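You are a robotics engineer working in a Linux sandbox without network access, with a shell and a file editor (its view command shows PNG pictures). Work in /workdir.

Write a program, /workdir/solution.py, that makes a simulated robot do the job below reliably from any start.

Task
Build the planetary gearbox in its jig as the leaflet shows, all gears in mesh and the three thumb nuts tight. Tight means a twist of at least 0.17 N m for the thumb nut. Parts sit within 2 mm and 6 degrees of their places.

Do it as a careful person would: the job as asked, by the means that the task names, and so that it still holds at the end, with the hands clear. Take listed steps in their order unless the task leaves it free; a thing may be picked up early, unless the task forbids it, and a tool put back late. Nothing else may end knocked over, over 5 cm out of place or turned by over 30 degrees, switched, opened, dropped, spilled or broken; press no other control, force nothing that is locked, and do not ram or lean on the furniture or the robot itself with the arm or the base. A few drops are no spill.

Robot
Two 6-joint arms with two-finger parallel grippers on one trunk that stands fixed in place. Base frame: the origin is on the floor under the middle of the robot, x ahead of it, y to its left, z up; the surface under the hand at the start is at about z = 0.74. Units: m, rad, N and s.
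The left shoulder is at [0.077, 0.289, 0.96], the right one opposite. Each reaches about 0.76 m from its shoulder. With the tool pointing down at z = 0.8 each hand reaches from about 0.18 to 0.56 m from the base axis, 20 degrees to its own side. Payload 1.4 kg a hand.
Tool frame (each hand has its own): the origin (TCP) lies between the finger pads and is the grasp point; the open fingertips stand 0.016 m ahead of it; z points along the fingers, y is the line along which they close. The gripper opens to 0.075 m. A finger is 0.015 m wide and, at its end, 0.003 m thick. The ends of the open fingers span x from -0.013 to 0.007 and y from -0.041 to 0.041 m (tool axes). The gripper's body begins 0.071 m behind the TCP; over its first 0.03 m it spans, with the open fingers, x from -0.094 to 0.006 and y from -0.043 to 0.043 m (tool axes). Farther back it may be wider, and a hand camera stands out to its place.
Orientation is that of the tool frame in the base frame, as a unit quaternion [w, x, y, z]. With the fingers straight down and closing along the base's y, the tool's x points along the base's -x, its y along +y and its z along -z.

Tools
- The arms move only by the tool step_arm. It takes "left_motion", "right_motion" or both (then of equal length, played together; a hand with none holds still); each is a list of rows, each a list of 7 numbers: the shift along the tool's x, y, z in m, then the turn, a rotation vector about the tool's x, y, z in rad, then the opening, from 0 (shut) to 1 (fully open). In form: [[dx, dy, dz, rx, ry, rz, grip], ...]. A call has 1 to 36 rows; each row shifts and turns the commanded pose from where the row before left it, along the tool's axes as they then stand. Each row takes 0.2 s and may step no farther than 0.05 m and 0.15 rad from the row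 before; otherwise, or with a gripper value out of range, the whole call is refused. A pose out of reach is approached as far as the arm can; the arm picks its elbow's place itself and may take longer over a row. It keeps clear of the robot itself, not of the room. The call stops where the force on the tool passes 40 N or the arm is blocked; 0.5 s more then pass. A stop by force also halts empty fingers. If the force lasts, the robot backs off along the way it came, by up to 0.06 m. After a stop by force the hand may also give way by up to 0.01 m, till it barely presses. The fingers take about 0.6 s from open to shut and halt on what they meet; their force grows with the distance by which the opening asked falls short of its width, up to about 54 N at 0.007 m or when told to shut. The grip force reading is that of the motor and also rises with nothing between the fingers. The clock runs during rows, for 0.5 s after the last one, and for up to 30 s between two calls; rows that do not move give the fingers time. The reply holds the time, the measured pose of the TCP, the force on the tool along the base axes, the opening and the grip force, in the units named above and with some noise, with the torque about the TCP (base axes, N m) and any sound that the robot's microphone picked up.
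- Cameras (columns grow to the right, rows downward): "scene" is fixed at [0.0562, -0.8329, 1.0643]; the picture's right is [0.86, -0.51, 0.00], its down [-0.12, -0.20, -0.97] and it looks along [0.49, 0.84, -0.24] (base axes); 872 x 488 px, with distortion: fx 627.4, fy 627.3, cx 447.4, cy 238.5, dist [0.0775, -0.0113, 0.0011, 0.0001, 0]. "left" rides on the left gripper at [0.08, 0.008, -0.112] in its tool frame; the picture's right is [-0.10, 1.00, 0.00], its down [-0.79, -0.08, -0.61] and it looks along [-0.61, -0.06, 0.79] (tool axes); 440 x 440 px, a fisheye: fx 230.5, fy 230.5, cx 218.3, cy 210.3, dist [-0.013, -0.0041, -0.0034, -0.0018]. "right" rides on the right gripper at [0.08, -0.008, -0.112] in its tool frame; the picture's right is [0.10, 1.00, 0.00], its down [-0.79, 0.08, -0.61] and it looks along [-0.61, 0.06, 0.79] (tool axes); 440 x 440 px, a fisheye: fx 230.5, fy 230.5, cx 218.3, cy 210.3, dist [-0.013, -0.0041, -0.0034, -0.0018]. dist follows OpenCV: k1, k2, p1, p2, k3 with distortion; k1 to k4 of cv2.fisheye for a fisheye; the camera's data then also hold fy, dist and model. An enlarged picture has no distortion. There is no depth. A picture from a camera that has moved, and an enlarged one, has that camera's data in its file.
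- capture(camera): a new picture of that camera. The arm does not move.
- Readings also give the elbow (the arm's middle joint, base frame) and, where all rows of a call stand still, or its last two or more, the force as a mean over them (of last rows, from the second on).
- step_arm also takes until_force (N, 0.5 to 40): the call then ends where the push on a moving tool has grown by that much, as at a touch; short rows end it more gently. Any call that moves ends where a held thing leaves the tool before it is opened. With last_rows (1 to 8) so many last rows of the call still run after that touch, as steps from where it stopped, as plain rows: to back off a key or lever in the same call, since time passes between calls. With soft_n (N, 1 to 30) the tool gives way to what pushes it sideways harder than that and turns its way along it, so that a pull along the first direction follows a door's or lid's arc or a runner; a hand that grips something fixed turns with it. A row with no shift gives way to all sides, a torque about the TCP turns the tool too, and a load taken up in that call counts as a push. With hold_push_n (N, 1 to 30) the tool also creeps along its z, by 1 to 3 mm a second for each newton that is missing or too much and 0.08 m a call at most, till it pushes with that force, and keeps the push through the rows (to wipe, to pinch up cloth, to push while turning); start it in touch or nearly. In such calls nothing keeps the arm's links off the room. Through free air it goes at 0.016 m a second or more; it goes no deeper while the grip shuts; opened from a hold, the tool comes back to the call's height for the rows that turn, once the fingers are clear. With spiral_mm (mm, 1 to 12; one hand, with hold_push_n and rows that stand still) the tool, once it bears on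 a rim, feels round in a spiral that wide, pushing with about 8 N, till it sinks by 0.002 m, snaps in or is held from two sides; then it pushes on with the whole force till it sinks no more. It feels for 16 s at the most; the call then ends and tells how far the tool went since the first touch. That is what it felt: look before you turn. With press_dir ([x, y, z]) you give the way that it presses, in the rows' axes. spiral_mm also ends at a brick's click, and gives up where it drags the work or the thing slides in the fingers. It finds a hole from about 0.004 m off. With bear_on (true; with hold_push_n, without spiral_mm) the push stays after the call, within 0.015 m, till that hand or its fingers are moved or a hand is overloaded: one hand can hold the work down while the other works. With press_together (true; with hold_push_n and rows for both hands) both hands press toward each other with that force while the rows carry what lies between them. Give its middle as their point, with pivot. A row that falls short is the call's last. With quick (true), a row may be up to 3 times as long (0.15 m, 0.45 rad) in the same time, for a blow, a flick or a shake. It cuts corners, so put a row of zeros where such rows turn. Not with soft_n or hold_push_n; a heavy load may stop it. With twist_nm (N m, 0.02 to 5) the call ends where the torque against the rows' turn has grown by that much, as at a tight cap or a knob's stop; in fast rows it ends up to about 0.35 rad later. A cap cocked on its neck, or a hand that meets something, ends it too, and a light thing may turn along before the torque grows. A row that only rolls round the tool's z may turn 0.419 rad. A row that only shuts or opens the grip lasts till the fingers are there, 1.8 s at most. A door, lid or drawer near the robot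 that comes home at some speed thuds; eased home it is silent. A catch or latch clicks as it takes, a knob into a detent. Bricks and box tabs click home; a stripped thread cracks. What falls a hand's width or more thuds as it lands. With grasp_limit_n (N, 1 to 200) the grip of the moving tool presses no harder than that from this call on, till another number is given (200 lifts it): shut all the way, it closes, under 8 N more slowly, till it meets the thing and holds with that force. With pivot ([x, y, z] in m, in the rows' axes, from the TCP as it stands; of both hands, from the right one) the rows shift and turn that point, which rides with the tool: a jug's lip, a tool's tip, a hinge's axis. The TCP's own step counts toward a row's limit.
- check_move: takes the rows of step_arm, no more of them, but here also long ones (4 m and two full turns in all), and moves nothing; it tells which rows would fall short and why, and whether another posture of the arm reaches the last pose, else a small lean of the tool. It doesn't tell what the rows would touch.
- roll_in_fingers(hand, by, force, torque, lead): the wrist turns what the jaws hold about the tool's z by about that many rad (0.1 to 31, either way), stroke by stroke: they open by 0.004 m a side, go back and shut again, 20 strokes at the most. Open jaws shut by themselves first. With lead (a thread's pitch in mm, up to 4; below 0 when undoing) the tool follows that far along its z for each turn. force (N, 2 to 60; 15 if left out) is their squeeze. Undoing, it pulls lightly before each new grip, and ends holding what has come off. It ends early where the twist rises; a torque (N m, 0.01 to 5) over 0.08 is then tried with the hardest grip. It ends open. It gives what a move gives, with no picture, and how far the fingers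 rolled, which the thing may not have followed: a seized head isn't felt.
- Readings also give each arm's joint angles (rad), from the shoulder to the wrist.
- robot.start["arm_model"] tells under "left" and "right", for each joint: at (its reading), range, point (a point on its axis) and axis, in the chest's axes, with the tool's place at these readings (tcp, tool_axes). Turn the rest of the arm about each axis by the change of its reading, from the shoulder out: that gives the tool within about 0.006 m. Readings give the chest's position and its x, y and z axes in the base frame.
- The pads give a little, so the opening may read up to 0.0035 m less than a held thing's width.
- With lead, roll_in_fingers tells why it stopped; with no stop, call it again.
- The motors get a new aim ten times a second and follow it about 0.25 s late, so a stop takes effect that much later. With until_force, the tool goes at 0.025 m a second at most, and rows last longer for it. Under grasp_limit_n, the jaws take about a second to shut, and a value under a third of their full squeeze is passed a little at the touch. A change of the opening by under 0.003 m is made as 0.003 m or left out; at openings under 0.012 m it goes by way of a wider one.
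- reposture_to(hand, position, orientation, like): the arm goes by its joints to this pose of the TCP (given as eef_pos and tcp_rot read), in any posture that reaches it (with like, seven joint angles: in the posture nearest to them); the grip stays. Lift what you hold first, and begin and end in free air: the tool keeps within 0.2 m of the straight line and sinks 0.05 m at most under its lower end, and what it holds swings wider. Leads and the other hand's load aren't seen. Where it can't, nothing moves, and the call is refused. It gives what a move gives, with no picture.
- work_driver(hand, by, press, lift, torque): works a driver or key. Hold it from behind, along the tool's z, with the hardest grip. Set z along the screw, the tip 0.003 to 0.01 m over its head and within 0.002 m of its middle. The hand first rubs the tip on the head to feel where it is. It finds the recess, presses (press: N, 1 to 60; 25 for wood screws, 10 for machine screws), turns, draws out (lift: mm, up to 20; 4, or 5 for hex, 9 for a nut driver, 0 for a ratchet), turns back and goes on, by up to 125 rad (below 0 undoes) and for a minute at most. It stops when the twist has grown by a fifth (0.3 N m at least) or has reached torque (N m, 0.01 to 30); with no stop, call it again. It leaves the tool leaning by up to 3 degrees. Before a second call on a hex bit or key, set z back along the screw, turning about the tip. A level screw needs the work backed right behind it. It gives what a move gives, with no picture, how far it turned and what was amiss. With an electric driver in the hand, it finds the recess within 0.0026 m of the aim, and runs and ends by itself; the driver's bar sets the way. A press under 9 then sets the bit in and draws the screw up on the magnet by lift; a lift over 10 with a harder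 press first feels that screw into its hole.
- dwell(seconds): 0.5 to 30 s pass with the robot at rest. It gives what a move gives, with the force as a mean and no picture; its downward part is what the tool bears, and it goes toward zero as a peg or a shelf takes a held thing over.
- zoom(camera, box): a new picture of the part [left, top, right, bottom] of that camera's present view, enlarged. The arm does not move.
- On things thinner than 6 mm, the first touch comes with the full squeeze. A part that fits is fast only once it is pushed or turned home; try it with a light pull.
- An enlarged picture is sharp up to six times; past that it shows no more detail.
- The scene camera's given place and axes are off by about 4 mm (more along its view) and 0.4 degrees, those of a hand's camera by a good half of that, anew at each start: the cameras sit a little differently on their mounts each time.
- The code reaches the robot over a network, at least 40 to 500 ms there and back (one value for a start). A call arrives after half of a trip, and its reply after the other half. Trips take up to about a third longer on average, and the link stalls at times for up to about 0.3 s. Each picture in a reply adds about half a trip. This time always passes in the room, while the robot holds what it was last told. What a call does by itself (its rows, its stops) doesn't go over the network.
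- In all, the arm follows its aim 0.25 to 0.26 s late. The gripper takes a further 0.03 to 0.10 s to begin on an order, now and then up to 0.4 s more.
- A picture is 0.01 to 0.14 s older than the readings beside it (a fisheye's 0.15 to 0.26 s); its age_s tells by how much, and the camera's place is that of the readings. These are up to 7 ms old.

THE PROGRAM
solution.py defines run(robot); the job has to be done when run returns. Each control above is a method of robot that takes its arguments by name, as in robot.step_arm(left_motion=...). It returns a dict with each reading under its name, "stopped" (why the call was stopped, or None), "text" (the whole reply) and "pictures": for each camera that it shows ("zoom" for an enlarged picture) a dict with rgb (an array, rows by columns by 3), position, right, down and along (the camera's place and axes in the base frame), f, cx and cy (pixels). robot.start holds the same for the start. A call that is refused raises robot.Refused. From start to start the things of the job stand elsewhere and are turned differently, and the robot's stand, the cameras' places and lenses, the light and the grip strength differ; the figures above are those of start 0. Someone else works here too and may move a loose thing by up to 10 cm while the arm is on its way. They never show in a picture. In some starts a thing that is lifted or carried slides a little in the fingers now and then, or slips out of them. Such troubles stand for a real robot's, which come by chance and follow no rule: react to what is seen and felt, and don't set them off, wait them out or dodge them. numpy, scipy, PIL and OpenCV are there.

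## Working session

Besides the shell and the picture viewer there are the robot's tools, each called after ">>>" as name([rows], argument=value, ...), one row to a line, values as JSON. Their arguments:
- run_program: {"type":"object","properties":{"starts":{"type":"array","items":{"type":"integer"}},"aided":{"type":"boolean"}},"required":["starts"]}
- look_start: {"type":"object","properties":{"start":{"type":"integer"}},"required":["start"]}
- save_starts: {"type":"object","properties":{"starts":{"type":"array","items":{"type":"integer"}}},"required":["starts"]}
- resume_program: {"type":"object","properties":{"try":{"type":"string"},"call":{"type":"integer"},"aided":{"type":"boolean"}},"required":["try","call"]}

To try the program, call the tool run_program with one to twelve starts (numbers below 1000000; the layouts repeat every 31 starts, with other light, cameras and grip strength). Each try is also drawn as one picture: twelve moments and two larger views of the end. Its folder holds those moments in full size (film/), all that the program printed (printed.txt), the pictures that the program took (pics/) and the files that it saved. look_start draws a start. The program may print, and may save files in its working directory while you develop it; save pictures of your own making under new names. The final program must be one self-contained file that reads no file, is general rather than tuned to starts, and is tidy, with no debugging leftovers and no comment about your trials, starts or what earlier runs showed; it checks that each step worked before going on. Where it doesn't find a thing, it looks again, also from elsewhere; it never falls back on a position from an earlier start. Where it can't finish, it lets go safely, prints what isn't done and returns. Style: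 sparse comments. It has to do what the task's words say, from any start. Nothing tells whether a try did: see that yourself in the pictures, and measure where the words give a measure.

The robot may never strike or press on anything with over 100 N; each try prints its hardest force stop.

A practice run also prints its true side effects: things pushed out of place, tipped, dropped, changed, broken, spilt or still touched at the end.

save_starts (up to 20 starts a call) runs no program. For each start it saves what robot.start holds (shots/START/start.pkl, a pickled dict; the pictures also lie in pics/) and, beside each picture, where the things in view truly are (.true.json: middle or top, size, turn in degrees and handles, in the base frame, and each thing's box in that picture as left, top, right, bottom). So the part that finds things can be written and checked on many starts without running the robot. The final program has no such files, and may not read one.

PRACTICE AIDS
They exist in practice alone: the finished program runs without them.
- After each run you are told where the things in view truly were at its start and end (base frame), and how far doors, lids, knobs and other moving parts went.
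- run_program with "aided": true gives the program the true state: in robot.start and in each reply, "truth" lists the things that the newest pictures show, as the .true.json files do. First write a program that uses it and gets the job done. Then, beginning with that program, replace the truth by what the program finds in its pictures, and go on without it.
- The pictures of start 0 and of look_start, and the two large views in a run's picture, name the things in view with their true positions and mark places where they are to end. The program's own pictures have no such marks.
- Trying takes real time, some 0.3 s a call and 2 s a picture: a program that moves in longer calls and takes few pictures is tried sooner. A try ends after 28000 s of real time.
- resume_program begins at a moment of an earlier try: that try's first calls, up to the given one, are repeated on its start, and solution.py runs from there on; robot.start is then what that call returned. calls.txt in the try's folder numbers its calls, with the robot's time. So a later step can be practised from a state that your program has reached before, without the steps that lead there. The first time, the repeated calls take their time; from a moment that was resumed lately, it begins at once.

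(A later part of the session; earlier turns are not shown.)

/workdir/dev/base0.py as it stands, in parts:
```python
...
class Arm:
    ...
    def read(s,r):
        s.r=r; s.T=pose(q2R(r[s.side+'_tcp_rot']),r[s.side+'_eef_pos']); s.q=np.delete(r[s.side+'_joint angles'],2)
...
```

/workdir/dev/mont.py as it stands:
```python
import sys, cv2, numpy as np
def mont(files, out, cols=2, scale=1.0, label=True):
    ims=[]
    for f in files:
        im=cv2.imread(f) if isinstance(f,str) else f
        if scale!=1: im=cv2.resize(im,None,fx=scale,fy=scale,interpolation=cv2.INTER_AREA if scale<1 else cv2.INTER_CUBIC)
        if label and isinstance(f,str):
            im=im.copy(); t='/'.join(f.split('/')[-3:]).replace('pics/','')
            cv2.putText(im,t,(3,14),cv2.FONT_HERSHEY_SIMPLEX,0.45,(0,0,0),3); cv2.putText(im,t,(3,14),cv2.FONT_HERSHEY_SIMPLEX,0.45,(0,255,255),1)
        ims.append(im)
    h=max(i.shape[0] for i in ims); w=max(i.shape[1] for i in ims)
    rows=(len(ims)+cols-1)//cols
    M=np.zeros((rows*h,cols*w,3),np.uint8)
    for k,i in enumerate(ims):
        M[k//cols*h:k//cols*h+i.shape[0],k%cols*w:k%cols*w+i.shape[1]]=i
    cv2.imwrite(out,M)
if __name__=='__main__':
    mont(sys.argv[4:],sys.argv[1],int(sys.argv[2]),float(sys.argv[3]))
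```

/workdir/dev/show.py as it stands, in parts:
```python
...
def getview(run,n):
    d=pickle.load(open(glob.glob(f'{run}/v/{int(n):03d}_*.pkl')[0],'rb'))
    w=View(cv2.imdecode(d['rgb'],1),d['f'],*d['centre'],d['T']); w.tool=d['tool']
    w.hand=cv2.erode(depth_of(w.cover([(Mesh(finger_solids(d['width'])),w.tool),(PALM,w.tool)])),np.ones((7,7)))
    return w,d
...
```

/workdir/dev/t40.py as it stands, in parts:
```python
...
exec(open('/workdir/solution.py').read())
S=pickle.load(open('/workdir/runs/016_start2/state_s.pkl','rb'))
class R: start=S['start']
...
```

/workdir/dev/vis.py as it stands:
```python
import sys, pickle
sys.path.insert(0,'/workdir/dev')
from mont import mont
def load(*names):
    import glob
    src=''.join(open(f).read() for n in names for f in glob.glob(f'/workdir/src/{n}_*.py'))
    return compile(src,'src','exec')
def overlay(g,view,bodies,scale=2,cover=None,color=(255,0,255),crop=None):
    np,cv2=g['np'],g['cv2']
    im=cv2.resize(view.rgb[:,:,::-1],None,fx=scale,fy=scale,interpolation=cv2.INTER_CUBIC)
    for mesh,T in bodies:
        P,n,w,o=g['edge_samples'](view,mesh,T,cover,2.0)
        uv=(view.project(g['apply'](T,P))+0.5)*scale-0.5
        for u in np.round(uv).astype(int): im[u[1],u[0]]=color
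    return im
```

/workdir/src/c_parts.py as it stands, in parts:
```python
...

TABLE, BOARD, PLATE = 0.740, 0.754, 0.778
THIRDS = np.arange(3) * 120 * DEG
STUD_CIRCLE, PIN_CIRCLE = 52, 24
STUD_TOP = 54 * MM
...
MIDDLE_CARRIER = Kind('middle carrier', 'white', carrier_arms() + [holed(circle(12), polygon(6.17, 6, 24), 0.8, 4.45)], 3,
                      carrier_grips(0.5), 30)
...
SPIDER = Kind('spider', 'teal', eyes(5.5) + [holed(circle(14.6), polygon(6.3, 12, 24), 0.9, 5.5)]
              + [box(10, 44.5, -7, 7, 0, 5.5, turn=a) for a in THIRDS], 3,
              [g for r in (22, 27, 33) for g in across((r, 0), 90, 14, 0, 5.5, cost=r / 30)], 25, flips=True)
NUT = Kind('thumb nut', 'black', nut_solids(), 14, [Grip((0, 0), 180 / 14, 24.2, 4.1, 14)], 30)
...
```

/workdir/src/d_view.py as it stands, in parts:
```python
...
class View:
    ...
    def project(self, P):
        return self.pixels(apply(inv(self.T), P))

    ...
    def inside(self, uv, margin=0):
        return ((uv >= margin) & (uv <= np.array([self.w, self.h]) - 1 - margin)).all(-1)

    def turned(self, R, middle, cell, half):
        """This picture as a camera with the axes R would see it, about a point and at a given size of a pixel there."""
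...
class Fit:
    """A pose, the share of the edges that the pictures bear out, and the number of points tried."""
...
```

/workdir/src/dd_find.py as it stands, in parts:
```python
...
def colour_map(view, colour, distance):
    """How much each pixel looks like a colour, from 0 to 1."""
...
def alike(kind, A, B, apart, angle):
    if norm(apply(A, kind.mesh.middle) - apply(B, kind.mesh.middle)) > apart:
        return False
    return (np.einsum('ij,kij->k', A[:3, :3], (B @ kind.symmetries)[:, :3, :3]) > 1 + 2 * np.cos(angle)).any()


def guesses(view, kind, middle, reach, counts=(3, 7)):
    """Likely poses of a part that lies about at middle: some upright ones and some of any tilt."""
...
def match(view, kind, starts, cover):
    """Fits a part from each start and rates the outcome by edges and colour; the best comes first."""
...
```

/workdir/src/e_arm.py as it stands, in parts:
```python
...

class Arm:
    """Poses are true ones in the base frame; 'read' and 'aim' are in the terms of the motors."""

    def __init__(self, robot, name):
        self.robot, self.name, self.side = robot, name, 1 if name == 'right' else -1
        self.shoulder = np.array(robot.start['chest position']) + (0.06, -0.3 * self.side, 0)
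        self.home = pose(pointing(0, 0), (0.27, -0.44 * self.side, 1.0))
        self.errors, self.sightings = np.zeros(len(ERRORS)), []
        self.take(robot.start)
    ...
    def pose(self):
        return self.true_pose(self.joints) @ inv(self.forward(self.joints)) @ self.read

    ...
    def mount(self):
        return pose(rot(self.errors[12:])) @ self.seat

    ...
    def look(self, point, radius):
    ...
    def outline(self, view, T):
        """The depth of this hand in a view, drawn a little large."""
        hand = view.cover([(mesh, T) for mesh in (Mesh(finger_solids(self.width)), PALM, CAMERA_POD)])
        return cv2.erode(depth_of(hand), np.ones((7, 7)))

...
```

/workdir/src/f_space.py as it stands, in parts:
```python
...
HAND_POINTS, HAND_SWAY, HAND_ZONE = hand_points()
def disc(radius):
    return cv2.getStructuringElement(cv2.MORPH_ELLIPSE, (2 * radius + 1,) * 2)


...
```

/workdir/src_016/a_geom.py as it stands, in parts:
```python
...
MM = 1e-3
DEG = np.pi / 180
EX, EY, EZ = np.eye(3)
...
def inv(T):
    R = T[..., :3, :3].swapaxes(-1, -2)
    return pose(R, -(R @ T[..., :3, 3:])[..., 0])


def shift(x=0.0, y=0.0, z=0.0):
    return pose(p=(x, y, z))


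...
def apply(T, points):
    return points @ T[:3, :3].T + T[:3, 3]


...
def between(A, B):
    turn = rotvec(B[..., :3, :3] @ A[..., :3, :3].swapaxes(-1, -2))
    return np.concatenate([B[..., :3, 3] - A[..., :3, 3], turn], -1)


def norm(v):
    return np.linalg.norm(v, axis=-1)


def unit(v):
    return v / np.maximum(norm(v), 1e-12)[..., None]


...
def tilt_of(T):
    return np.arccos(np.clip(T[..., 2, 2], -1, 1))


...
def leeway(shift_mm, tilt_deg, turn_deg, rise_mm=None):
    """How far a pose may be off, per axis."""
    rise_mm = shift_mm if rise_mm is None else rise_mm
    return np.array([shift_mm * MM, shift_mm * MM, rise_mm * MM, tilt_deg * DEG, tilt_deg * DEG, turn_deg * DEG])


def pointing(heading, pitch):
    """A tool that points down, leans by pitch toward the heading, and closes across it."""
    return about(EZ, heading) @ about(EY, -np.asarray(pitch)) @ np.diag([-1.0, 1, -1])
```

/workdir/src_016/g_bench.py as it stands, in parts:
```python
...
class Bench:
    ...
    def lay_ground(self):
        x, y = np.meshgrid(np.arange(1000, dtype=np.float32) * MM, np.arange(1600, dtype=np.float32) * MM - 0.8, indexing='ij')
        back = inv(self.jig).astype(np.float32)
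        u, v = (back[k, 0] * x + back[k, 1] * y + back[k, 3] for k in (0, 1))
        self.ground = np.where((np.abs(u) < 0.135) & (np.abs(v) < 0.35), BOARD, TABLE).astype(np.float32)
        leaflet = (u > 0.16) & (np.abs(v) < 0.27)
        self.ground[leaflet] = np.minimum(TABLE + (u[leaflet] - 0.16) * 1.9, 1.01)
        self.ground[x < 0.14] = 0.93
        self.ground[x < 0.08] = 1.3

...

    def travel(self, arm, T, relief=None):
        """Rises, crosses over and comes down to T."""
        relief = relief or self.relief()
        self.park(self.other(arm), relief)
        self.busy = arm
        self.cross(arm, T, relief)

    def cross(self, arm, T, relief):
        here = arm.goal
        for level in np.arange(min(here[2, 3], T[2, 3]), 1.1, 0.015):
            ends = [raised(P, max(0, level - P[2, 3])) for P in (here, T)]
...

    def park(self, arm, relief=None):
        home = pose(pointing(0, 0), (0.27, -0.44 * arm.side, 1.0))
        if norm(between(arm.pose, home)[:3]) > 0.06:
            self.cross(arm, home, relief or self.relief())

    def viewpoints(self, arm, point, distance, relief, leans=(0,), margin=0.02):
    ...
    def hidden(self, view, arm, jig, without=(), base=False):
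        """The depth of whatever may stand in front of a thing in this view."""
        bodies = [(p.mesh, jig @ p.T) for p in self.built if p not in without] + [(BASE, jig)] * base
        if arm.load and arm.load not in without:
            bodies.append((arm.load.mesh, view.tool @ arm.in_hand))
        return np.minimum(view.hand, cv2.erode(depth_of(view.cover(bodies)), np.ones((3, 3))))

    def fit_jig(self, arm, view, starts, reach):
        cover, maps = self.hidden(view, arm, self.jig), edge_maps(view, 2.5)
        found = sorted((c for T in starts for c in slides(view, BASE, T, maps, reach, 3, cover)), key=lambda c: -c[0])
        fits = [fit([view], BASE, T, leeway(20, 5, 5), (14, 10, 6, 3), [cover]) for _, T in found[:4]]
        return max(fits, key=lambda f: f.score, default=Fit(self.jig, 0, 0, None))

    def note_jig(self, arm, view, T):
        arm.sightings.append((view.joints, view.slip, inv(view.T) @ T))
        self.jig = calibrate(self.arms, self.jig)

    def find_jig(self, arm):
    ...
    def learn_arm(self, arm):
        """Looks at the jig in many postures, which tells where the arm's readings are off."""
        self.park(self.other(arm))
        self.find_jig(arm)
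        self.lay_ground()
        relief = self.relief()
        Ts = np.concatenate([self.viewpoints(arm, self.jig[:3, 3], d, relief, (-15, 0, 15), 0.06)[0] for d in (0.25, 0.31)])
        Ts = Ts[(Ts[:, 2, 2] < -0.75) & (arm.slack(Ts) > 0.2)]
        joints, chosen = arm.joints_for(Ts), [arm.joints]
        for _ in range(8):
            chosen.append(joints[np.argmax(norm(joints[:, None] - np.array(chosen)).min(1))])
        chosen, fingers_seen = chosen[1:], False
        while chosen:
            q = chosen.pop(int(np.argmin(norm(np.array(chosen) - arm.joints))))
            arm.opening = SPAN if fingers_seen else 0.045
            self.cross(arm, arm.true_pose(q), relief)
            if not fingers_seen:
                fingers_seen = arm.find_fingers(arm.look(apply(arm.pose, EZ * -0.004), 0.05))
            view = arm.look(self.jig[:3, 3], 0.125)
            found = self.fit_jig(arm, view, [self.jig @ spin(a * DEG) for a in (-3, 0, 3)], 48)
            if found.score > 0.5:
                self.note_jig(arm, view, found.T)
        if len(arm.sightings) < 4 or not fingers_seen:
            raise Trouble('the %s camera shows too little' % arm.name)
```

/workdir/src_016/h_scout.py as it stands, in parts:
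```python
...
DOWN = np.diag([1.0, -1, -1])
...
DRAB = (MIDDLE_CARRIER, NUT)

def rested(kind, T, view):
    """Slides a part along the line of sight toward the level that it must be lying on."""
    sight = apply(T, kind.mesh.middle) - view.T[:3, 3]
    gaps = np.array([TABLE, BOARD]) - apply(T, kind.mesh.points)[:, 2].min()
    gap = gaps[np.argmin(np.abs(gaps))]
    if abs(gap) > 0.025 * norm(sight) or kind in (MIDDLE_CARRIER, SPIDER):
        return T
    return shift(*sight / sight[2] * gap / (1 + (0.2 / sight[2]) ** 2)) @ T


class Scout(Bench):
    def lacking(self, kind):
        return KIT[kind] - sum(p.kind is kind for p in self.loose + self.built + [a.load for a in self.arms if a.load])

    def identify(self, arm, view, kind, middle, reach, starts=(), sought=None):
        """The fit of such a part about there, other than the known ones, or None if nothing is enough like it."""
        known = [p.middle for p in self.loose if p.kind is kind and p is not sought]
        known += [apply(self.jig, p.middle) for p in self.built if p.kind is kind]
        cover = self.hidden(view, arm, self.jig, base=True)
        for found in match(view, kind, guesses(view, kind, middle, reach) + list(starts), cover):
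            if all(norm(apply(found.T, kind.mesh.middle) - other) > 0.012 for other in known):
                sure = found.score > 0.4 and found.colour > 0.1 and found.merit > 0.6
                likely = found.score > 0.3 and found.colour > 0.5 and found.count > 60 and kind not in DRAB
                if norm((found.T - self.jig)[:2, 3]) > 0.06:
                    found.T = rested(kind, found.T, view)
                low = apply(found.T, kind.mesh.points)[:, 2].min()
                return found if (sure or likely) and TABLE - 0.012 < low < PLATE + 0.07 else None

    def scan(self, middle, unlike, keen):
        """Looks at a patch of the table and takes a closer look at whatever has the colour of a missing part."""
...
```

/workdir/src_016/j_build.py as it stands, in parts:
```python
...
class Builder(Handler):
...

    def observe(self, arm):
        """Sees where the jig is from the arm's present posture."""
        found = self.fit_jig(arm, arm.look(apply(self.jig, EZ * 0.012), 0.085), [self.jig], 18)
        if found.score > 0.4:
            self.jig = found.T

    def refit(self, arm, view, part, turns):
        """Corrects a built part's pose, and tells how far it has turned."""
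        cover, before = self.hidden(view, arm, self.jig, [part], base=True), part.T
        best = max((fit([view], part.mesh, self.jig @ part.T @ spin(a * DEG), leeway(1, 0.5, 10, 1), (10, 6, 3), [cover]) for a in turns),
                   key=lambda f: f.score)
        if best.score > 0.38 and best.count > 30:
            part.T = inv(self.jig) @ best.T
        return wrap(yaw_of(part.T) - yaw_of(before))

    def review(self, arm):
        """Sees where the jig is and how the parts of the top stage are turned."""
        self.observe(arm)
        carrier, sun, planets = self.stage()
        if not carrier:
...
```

```bash
cd /workdir && python - <<'EOF'
def sub(path, old, new):
    s=open(path).read()
    assert s.count(old)==1, (path, s.count(old), old)
    open(path,'w').write(s.replace(old,new))
P='src/g_bench.py'
sub(P,"np.abs(v) < 0.27)","np.abs(v) < 0.31)")
sub(P,'''    def travel(self, arm, T, relief=None):
        """Rises, crosses over and comes down to T."""
        relief = relief or self.relief()
        self.park(self.other(arm), relief)
        self.busy = arm
        self.cross(arm, T, relief)

    def cross(self, arm, T, relief):
        here = arm.goal
''','''    def lookout(self, arm):
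        """The pose from which an idle hand watches the jig."""
        R = pointing(55 * DEG * arm.side, 48 * DEG)
        return pose(R, apply(self.jig, EZ * 0.03) - R @ (arm.mount[:3, 3] + 0.46 * unit(np.array([-0.21, 0, 1]))))

    def leaves_room(self, arm, T):
        """Whether a hand at T stays clear of the other one at its lookout."""
        post = self.lookout(self.other(arm))
        ahead = unit(post[:3, 2] * (1, 1, 0))
        return (apply(T, HAND_POINTS) @ ahead).min() > (apply(post, HAND_POINTS) @ ahead).max() + 0.03

    def travel(self, arm, T, relief=None):
        """Gets the other arm out of the way and goes to T."""
        relief, other = relief or self.relief(), self.other(arm)
        if norm((other.pose - other.home)[:3, 3]) > 0.03:
            room = self.leaves_room(arm, arm.goal) and self.leaves_room(arm, T)
            self.park(other, self.lookout(other) if room else other.home, relief)
        self.busy = arm
        self.cross(arm, T, relief)

    def cross(self, arm, T, relief):
        """Rises, crosses over and comes down to T."""
        here = arm.goal
''')
sub(P,'''    def park(self, arm, relief=None):
        home = pose(pointing(0, 0), (0.27, -0.44 * arm.side, 1.0))
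        if norm(between(arm.pose, home)[:3]) > 0.06:
            self.cross(arm, home, relief or self.relief())
''','''    def park(self, arm, T, relief=None):
        if norm(between(arm.pose, T) / leeway(30, 10, 10)) > 1:
            self.cross(arm, T, relief or self.relief())
''')
sub(P,"bodies.append((arm.load.mesh, view.tool @ arm.in_hand))","bodies.append((arm.load.mesh, arm.pose @ arm.in_hand))")
sub(P,"default=Fit(self.jig, 0, 0, None))","default=Fit(self.jig))")
sub(P,'''    def note_jig(self, arm, view, T):
''','''    def observe(self, arm):
        """Sees where the jig is from this arm's posture; gives the other hand's view of it, tied to that, or None."""
        found = self.fit_jig(arm, arm.look(apply(self.jig, EZ * 0.012), 0.085), [self.jig], 18)
        if found.score > 0.4:
            self.jig = found.T
        other = self.other(arm)
        if other.load or not self.leaves_room(arm, arm.pose):
            return None
        self.park(other, self.lookout(other))
        side = other.look(apply(self.jig, EZ * 0.025), 0.095)
        own = side.hand
        side.hand = np.minimum(own, arm.outline(side, arm.pose))
        found = self.fit_jig(arm, side, [self.jig], 39)
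        side.T = self.jig @ inv(found.T) @ side.T
        side.hand = np.minimum(own, arm.outline(side, arm.pose))
        return side if found.score > 0.4 else None

    def note_jig(self, arm, view, T):
''')
sub(P,"        self.park(self.other(arm))\n        self.find_jig(arm)","        self.park(self.other(arm), self.other(arm).home)\n        self.find_jig(arm)")

P='src/h_scout.py'
sub(P,'''def rested(kind, T, view):
    """Slides a part along the line of sight toward the level that it must be lying on."""
    sight = apply(T, kind.mesh.middle) - view.T[:3, 3]
    gaps = np.array([TABLE, BOARD]) - apply(T, kind.mesh.points)[:, 2].min()
    gap = gaps[np.argmin(np.abs(gaps))]
    if abs(gap) > 0.025 * norm(sight) or kind in (MIDDLE_CARRIER, SPIDER):
        return T
    return shift(*sight / sight[2] * gap / (1 + (0.2 / sight[2]) ** 2)) @ T


''','')
sub(P,'''    def identify(self, arm, view, kind, middle, reach, starts=(), sought=None):
        """The fit of such a part about there, other than the known ones, or None if nothing is enough like it."""
        known = [p.middle for p in self.loose if p.kind is kind and p is not sought]
        known += [apply(self.jig, p.middle) for p in self.built if p.kind is kind]
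        cover = self.hidden(view, arm, self.jig, base=True)
        for found in match(view, kind, guesses(view, kind, middle, reach) + list(starts), cover):
            if all(norm(apply(found.T, kind.mesh.middle) - other) > 0.012 for other in known):
                sure = found.score > 0.4 and found.colour > 0.1 and found.merit > 0.6
                likely = found.score > 0.3 and found.colour > 0.5 and found.count > 60 and kind not in DRAB
                if norm((found.T - self.jig)[:2, 3]) > 0.06:
                    found.T = rested(kind, found.T, view)
                low = apply(found.T, kind.mesh.points)[:, 2].min()
                return found if (sure or likely) and TABLE - 0.012 < low < PLATE + 0.07 else None
''','''    def rested(self, kind, T, view):
        """Slides a part along the line of sight toward the board or the table, if it seems to lie on them."""
        sight = apply(T, kind.mesh.middle) - view.T[:3, 3]
        way = np.linspace(-0.025, 0.025, 41)[:, None] * sight
        points = apply(T, kind.cloud[::7]) + way[:, None]
        u, v, _ = np.moveaxis(apply(inv(self.jig), points), -1, 0)
        inland = np.minimum(BOARD_SIZE[0] - np.abs(u), BOARD_SIZE[1] - np.abs(v)) - 2 * MM
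        gaps = np.minimum(points[..., 2] - TABLE, np.maximum(points[..., 2] - BOARD, -inland)).min(1)
        if gaps[0] < 0 or gaps[-1] > 0 or norm((T - self.jig)[:2, 3]) < 0.06:
            return T
        return shift(*way[np.argmin(np.abs(gaps))] / (1 + (0.2 / sight[2]) ** 2)) @ T

    def identify(self, arm, view, kind, middle, reach, starts=(), sought=None):
        """The fit of such a part about there, other than the known ones, or None if nothing is enough like it."""
        known = [p.middle for p in self.loose if p.kind is kind and p is not sought]
        known += [apply(self.jig, p.middle) for p in self.built if p.kind is kind]
        cover = self.hidden(view, arm, self.jig, base=True)
        for found in match(view, kind, guesses(view, kind, middle, reach) + list(starts), cover):
            if all(norm(apply(found.T, kind.mesh.middle) - other) > 0.012 for other in known):
                expected = any(alike(kind, found.T, T, 0.006, 14 * DEG) for T in starts)
                found.T = self.rested(kind, found.T, view)
                low = apply(found.T, kind.mesh.points)[:, 2].min()
                return found if convincing(kind, found, expected) and TABLE - 0.012 < low < PLATE + 0.07 else None
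''')
sub(P,'''class Scout(Bench):
''','''def convincing(kind, found, expected):
    if expected:
        return found.score > 0.32 and found.colour > 0.08 and found.merit > 0.46
    if kind is NUT:
        return found.count > 60 and found.score > (0.38 if found.contrasts[-1] > 0.35 else 0.5)
    if found.score > 0.3 and found.colour > 0.5 and found.count > 60 and kind not in DRAB:
        return True
    return found.score > 0.4 and found.colour > 0.1 and found.merit > 0.6


class Scout(Bench):
''')
sub('src/c_parts.py',"TABLE, BOARD, PLATE = 0.740, 0.754, 0.778\n","TABLE, BOARD, PLATE = 0.740, 0.754, 0.778\nBOARD_SIZE = 0.135, 0.35      # half its depth and half its width\n")
sub('src/g_bench.py',"(np.abs(u) < 0.135) & (np.abs(v) < 0.35)","(np.abs(u) < BOARD_SIZE[0]) & (np.abs(v) < BOARD_SIZE[1])")
EOF
python dev/truth.py | head -60; ls runs/016_start*/v | grep scan | wc -l
```

```text
0 16 TILT [('ring gear', [0.61, 0.285, 0.764], 15), ('thumb nut', [0.369, -0.39, 0.75], 38)] LOW [('planet gear', 0.746)]
1 16 TILT [('middle sun gear', [0.335, -0.103, 0.753], 90), ('ring gear', [0.572, 0.378, 0.762], 13)] LOW [('planet gear', 0.746)]
2 16 TILT [('middle sun gear', [0.271, -0.074, 0.75], 125), ('input sun gear', [0.408, -0.38, 0.751], 112), ('planet gear', [0.294, 0.256, 0.753], 43)] LOW []
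3 16 TILT [('middle sun gear', [0.339, -0.301, 0.759], 42), ('planet gear', [0.347, 0.243, 0.754], 53), ('planet gear', [0.347, 0.027, 0.754], 55)] LOW [('planet gear', 0.746)]
4 16 TILT [('input sun gear', [0.389, -0.476, 0.751], 112), ('planet gear', [0.326, 0.03, 0.746], 180), ('planet gear', [0.49, 0.278, 0.753], 51)] LOW [('hand crank', 0.754)]
5 16 TILT [('middle sun gear', [0.418, -0.28, 0.75], 126), ('planet gear', [0.448, 0.235, 0.754], 57), ('planet gear', [0.466, 0.377, 0.754], 58)] LOW [('planet gear', 0.746)]
6 16 TILT [('planet gear', [0.447, 0.144, 0.754], 55), ('thumb nut', [0.445, -0.399, 0.75], 38)] LOW [('planet gear', 0.746)]
7 16 TILT [('planet gear', [0.397, 0.049, 0.753], 50), ('hand crank', [0.392, -0.259, 0.763], 28)] LOW [('planet gear', 0.746)]
8 16 TILT [('planet gear', [0.393, -0.001, 0.753], 90), ('ring gear', [0.66, 0.362, 0.76], 13), ('hand crank', [0.371, -0.27, 0.749], 92), ('thumb nut', [0.395, -0.054, 0.75], 38)] LOW [('planet gear', 0.746)]
9 16 TILT [('output carrier', [0.692, -0.188, 0.766], 56), ('middle sun gear', [0.439, -0.353, 0.759], 45), ('planet gear', [0.56, 0.28, 0.753], 41), ('ring gear', [0.663, 0.28, 0.762], 12), ('hand crank', [0.527, -0.45, 0.762], 21), ('thumb nut', [0.445, -0.313, 0.75], 38)] LOW []
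10 16 TILT [('output carrier', [0.651, -0.227, 0.773], 56), ('planet gear', [0.397, 0.139, 0.753], 51)] LOW [('planet gear', 0.746)]
11 16 TILT [('output carrier', [0.626, -0.14, 0.772], 3), ('middle sun gear', [0.367, -0.127, 0.75], 125), ('planet gear', [0.398, 0.156, 0.754], 58), ('ring gear', [0.667, 0.335, 0.758], 12), ('thumb nut', [0.395, -0.24, 0.75], 38)] LOW []
12 16 TILT [('input sun gear', [0.312, -0.286, 0.751], 112), ('hand crank', [0.471, -0.349, 0.761], 27)] LOW [('planet gear', 0.746), ('planet gear', 0.746)]
13 16 TILT [('planet gear', [0.444, 0.169, 0.754], 90), ('planet gear', [0.447, 0.034, 0.754], 56), ('ring gear', [0.661, 0.294, 0.759], 11)] LOW [('input sun gear', 0.756), ('planet gear', 0.746)]
14 16 TILT [('output carrier', [0.57, -0.057, 0.773], 4), ('planet gear', [0.416, 0.43, 0.753], 43), ('thumb nut', [0.345, -0.218, 0.75], 38)] LOW [('input sun gear', 0.756), ('hand crank', 0.754)]
15 16 TILT [('planet gear', [0.444, -0.029, 0.753], 42)] LOW [('planet gear', 0.746), ('thumb nut', 0.747)]
16 16 TILT [('planet gear', [0.446, 0.385, 0.753], 90), ('thumb nut', [0.344, -0.11, 0.75], 36)] LOW [('planet gear', 0.746)]
17 16 TILT [('ring gear', [0.509, 0.24, 0.76], 11)] LOW [('planet gear', 0.746)]
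18 16 TILT [('output bearing', [0.45, -0.337, 0.752], 48), ('input sun gear', [0.307, -0.031, 0.751], 114)] LOW []
19 16 TILT [] LOW [('planet gear', 0.746)]
20 16 TILT [('input sun gear', [0.511, -0.528, 0.751], 112), ('planet gear', [0.691, 0.232, 0.752], 38)] LOW [('planet gear', 0.746)]
21 16 TILT [('planet gear', [0.392, -0.054, 0.753], 90), ('thumb nut', [0.436, -0.489, 0.752], 60)] LOW [('output bearing', 0.744), ('planet gear', 0.746)]
22 16 TILT [('planet gear', [0.447, -0.071, 0.754], 53), ('planet gear', [0.447, 0.164, 0.754], 53), ('planet gear', [0.447, -0.237, 0.754], 50)] LOW [('hand crank', 0.754)]
23 16 TILT [] LOW [('input sun gear', 0.756), ('planet gear', 0.746), ('thumb nut', 0.747)]
24 16 TILT [('output bearing', [0.398, -0.104, 0.752], 47), ('output carrier', [0.639, -0.163, 0.773], 56), ('input sun gear', [0.354, -0.214, 0.751], 112), ('planet gear', [0.394, 0.203, 0.753], 90), ('planet gear', [0.393, 0.135, 0.752], 38), ('ring gear', [0.681, 0.267, 0.763], 12)] LOW [('planet gear', 0.746), ('thumb nut', 0.747)]
25 16 TILT [('output carrier', [0.547, -0.214, 0.773], 56)] LOW [('middle sun gear', 0.754)]
26 16 TILT [('planet gear', [0.446, 0.322, 0.753], 46), ('planet gear', [0.444, 0.076, 0.753], 42)] LOW [('hand crank', 0.754)]
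27 16 TILT [('planet gear', [0.391, 0.177, 0.753], 90), ('ring gear', [0.685, 0.31, 0.758], 12)] LOW [('planet gear', 0.746), ('planet gear', 0.746)]
28 16 TILT [('output bearing', [0.539, -0.435, 0.753], 55), ('ring gear', [0.628, 0.284, 0.761], 13)] LOW [('planet gear', 0.746), ('planet gear', 0.746)]
29 16 TILT [('input sun gear', [0.362, -0.276, 0.751], 112), ('planet gear', [0.396, 0.263, 0.753], 47), ('planet gear', [0.506, 0.295, 0.746], 180), ('ring gear', [0.675, 0.254, 0.76], 11)] LOW [('planet gear', 0.746), ('hand crank', 0.754)]
30 16 TILT [('planet gear', [0.46, 0.282, 0.753], 90), ('planet gear', [0.447, -0.049, 0.754], 54)] LOW [('planet gear', 0.746), ('thumb nut', 0.747)]
31 16 TILT [('ring gear', [0.61, 0.285, 0.764], 15), ('thumb nut', [0.369, -0.39, 0.75], 38)] LOW [('planet gear', 0.746)]
32 16 TILT [('middle sun gear', [0.335, -0.103, 0.753], 90), ('ring gear', [0.572, 0.378, 0.762], 13)] LOW [('planet gear', 0.746)]
33 16 TILT [('middle sun gear', [0.271, -0.074, 0.75], 125), ('input sun gear', [0.408, -0.38, 0.751], 112), ('planet gear', [0.294, 0.256, 0.753], 43)] LOW []
62 16 TILT [('ring gear', [0.61, 0.285, 0.764], 15), ('thumb nut', [0.369, -0.39, 0.75], 38)] LOW [('planet gear', 0.746)]
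63 16 TILT [('middle sun gear', [0.335, -0.103, 0.753], 90), ('ring gear', [0.572, 0.378, 0.762], 13)] LOW [('planet gear', 0.746)]
64 16 TILT [('middle sun gear', [0.271, -0.074, 0.75], 125), ('input sun gear', [0.408, -0.38, 0.751], 112), ('planet gear', [0.294, 0.256, 0.753], 43)] LOW []
{'output carrier', 'thumb nut', 'hand crank', 'ring gear', 'middle sun gear', 'middle carrier', 'output bearing', 'gearbox spider', 'planet gear', 'input sun gear'}
176
```

```bash
cd /workdir && cat dev/t38.py | head -50; cat dev/show.py | head -30; grep -h lacking runs/016_start*/trace.txt | cut -c1-120; grep -c "scan v" runs/016_start*/trace.txt
```

```text
import sys; A=sys.argv[1:]; sys.argv=sys.argv[:1]
from show import *
ims=[]; same=0
for f in sorted(glob.glob('/tmp/nut_*.pkl')):
    run,n,ok,T0,F=pickle.load(open(f,'rb'))
    T,s,c,col,m=F[0]
    ev=lambda x:(x[1]+0.25*x[3]-0.35)*x[2]
    E=max(F,key=ev)
    acc=s>0.4 and col>0.1 and m>0.6
    if ok and acc and T[:3,2]@T0[:3,2]>0.99 and E[0][:3,2]@T[:3,2]>0.99: same+=1; continue
    if not ok and not acc and s<0.36 and len(A): continue
    w,d=getview(run,n)
    im=overlay(globals(),w,[(NUT.mesh,T)],1,w.hand)
    c0=w.project(apply(T,NUT.mesh.middle)); r=int(min(220,0.026*w.f/norm(T[:3,3]-w.T[:3,3]))); c0=np.clip(c0,r,440-r).astype(int)
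    im=cv2.resize(im[c0[1]-r:c0[1]+r,c0[0]-r:c0[0]+r],(180,180),interpolation=cv2.INTER_AREA)
    for i,t in enumerate(['%s/%s %d o%d t%.0f'%(run[6:8],run[14:],n,ok,tilt_of(T0)/DEG),'t%.0f s%.2f c%.2f n%d'%(tilt_of(T)/DEG,s,col,c),'E t%.0f s%.2f n%d'%(tilt_of(E[0])/DEG,E[1],E[2])]):
        cv2.putText(im,t,(2,[12,160,174][i]),0,0.42,(0,0,0),3); cv2.putText(im,t,(2,[12,160,174][i]),0,0.42,(0,255,0) if acc else (0,200,255),1)
    ims.append(im)
print(same,len(ims)); mont(ims[:80],'dev/a.png',10,1)
# python dev/show.py RUN n1 n2 ... [size=400] [cols=4] [raw=1]
from vis import *
import glob
exec(load('a','b','c','d'))
M={k.name:k.mesh for k in KIT}; M['base']=BASE
def getview(run,n):
    d=pickle.load(open(glob.glob(f'{run}/v/{int(n):03d}_*.pkl')[0],'rb'))
    w=View(cv2.imdecode(d['rgb'],1),d['f'],*d['centre'],d['T']); w.tool=d['tool']
    w.hand=cv2.erode(depth_of(w.cover([(Mesh(finger_solids(d['width'])),w.tool),(PALM,w.tool)])),np.ones((7,7)))
    return w,d
if __name__=='__main__':
    o=dict(size=400,cols=4,raw=0); ns=[]
    for a in sys.argv[2:]:
        if '=' in a: o[a.split('=')[0]]=int(a.split('=')[1])
        elif '-' in a: ns+=range(int(a.split('-')[0]),int(a.split('-')[1])+1)
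        else: ns.append(int(a))
    ims=[]
    for n in ns:
        w,d=getview(sys.argv[1],n); B=[(M[m],T) for m,T in d['bodies']]
        cover=np.minimum(w.hand,depth_of(w.cover(B))+0.001)
        for b in ([[]] if o['raw']==1 else [[],B] if o['raw']==2 else [B]):
            im=overlay(globals(),w,b,o['size']/440,cover)
            cv2.putText(im,'%d t%.0f'%(n,d['time']),(2,12),0,0.45,(255,255,0),1); ims.append(im)
    mont(ims,'dev/a.png',o['cols'],1)
[ 112.3 #77 r187] lacking []
[ 106.8 #76 r185] lacking []
[ 143.6 #100 r259] lacking []
[ 109.6 #79 r187] lacking []
[ 117.2 #79 r192] lacking []
[ 123.5 #76 r200] lacking []
[ 144.8 #107 r262] lacking []
[ 107.5 #77 r190] lacking []
[ 117.9 #75 r197] lacking []
[ 103.3 #75 r180] lacking []
[ 106.5 #76 r184] lacking []
[  95.3 #76 r172] lacking []
runs/016_start0/trace.txt:19
runs/016_start15/trace.txt:33
runs/016_start17/trace.txt:8
runs/016_start19/trace.txt:18
runs/016_start2/trace.txt:10
runs/016_start23/trace.txt:13
runs/016_start24/trace.txt:12
runs/016_start25/trace.txt:20
runs/016_start26/trace.txt:8
runs/016_start5/trace.txt:9
runs/016_start8/trace.txt:18
runs/016_start9/trace.txt:8
```

```bash
cd /workdir && cat dev/vis.py | head -30; cat > dev/t42.py <<'EOF'
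import sys; A=sys.argv[1:]; sys.argv=sys.argv[:1]
from show import *
exec(load('e','f','h').split('class Scout')[0].replace('class Arm','class Arm_'))
crops=[]
for run in sorted(glob.glob('/workdir/runs/016_*')+glob.glob('/workdir/runs/010_*')):
    try: S=pickle.load(open(run+'/state_s.pkl','rb'))
    except Exception: continue
    nuts=[apply(T,NUT.mesh.middle) for n,T in S['loose'] if n=='thumb nut']
    tilts=[tilt_of(T)/DEG for n,T in S['loose'] if n=='thumb nut']
    for f in sorted(glob.glob(run+'/v/*scan.pkl')):
        n=int(f.split('/')[-1][:3])
        if n>S.get('nv',60): break
        w,d=getview(run,n)
        for p,t in zip(nuts,tilts):
            uv=w.project(p)
            if not w.inside(uv,25) or w.hand[int(uv[1]),int(uv[0])]<1: continue
            top=w.turned(DOWN,p,MM,50); dist=top.T[2,3]-p[2]
            c=colour_map(top,'black',dist); c=cv2.morphologyEx(cv2.morphologyEx(c,cv2.MORPH_CLOSE,disc(5)),cv2.MORPH_OPEN,disc(7))
            v=cv2.blur(c,(15,15))[42:59,42:59].max()
            crops.append((v,top.rgb[20:81,20:81],run[-10:].split('t')[-1],t))
crops.sort(key=lambda c:c[0]); print(len(crops),np.round([c[0] for c in crops],2))
ims=[]
for v,im,r,t in crops[:60]:
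    im=cv2.resize(im,(128,128),interpolation=cv2.INTER_CUBIC); cv2.putText(im,'%s %.2f t%.0f'%(r,v,t),(2,12),0,0.42,(255,255,0),1); ims.append(im)
mont(ims,'dev/a.png',10,1)
EOF
OMP_NUM_THREADS=1 python dev/t42.py
```

```text
import sys, pickle
sys.path.insert(0,'/workdir/dev')
from mont import mont
def load(*names):
    import glob
    src=''.join(open(f).read() for n in names for f in glob.glob(f'/workdir/src/{n}_*.py'))
    return compile(src,'src','exec')
def overlay(g,view,bodies,scale=2,cover=None,color=(255,0,255),crop=None):
    np,cv2=g['np'],g['cv2']
    im=cv2.resize(view.rgb[:,:,::-1],None,fx=scale,fy=scale,interpolation=cv2.INTER_CUBIC)
    for mesh,T in bodies:
        P,n,w,o=g['edge_samples'](view,mesh,T,cover,2.0)
        uv=(view.project(g['apply'](T,P))+0.5)*scale-0.5
        for u in np.round(uv).astype(int): im[u[1],u[0]]=color
    return imTraceback (most recent call last):
  File "/workdir/dev/t42.py", line 3, in <module>
    exec(load('e','f','h').split('class Scout')[0].replace('class Arm','class Arm_'))
         ^^^^^^^^^^^^^^^^^^^^^^^
AttributeError: 'code' object has no attribute 'split'
```

```bash
cd /workdir && sed -i "3s/.*/exec(load('e','f')); DOWN=np.diag([1.0,-1,-1])/" dev/t42.py && OMP_NUM_THREADS=1 python dev/t42.py
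```

```text
Traceback (most recent call last):
  File "/workdir/dev/t42.py", line 18, in <module>
    c=colour_map(top,'black',dist); c=cv2.morphologyEx(cv2.morphologyEx(c,cv2.MORPH_CLOSE,disc(5)),cv2.MORPH_OPEN,disc(7))
      ^^^^^^^^^^
NameError: name 'colour_map' is not defined
```

View /workdir/dev/a.png

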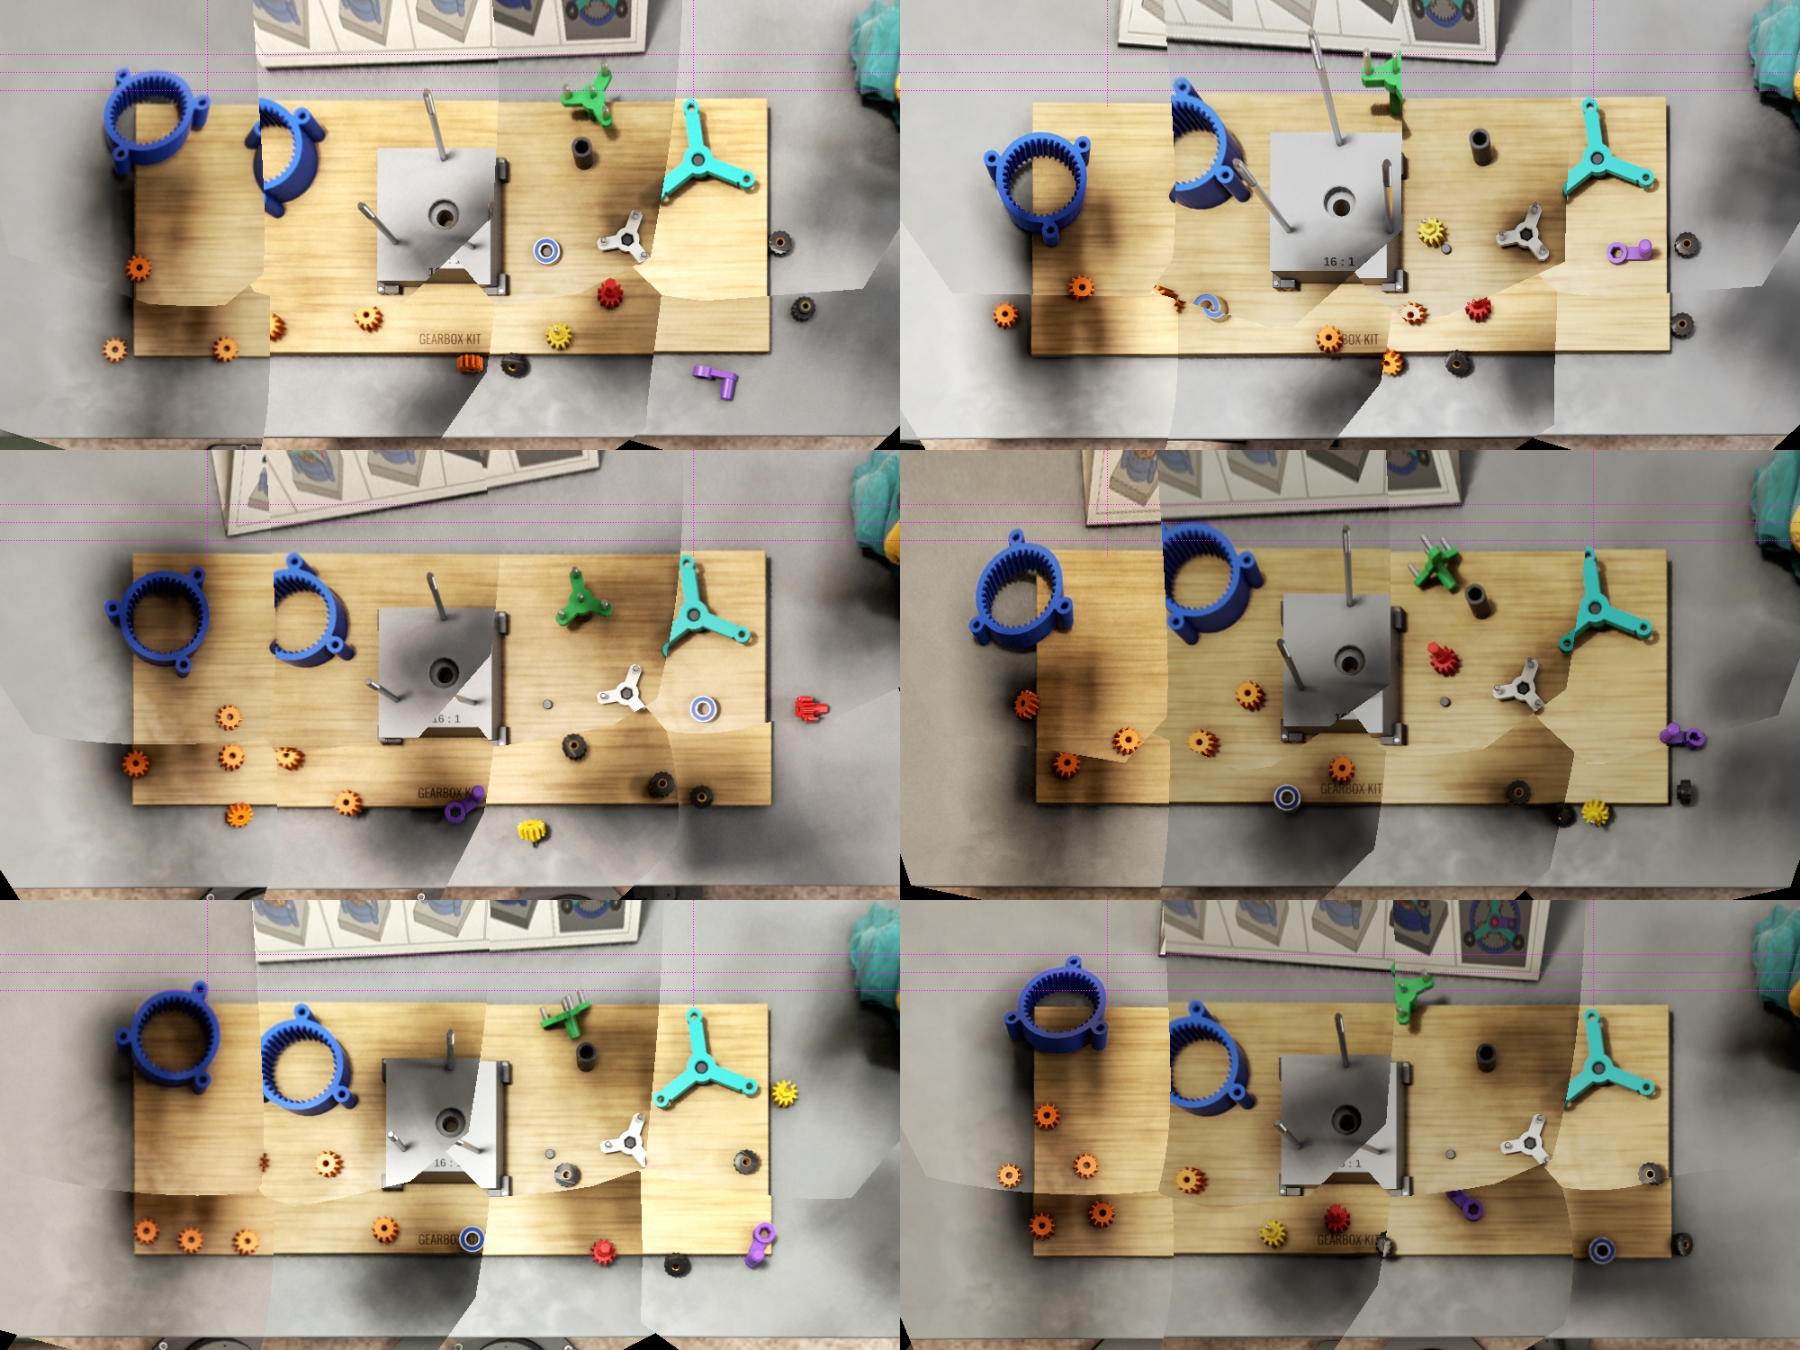

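```bash
cd /workdir && sed -i "3s/.*/exec(load('dd','e','f')); DOWN=np.diag([1.0,-1,-1])/" dev/t42.py && OMP_NUM_THREADS=1 python dev/t42.py
```

```text
64 [0.32 0.52 0.73 0.84 0.9  0.91 0.93 0.99 0.99 0.99 0.99 0.99 1.   1.
 1.   1.   1.   1.   1.   1.   1.   1.   1.   1.   1.   1.   1.   1.
 1.   1.   1.   1.   1.   1.   1.   1.   1.   1.   1.   1.   1.   1.
 1.   1.   1.   1.   1.   1.   1.   1.   1.   1.   1.   1.   1.   1.
 1.   1.   1.   1.   1.   1.   1.   1.  ]
```

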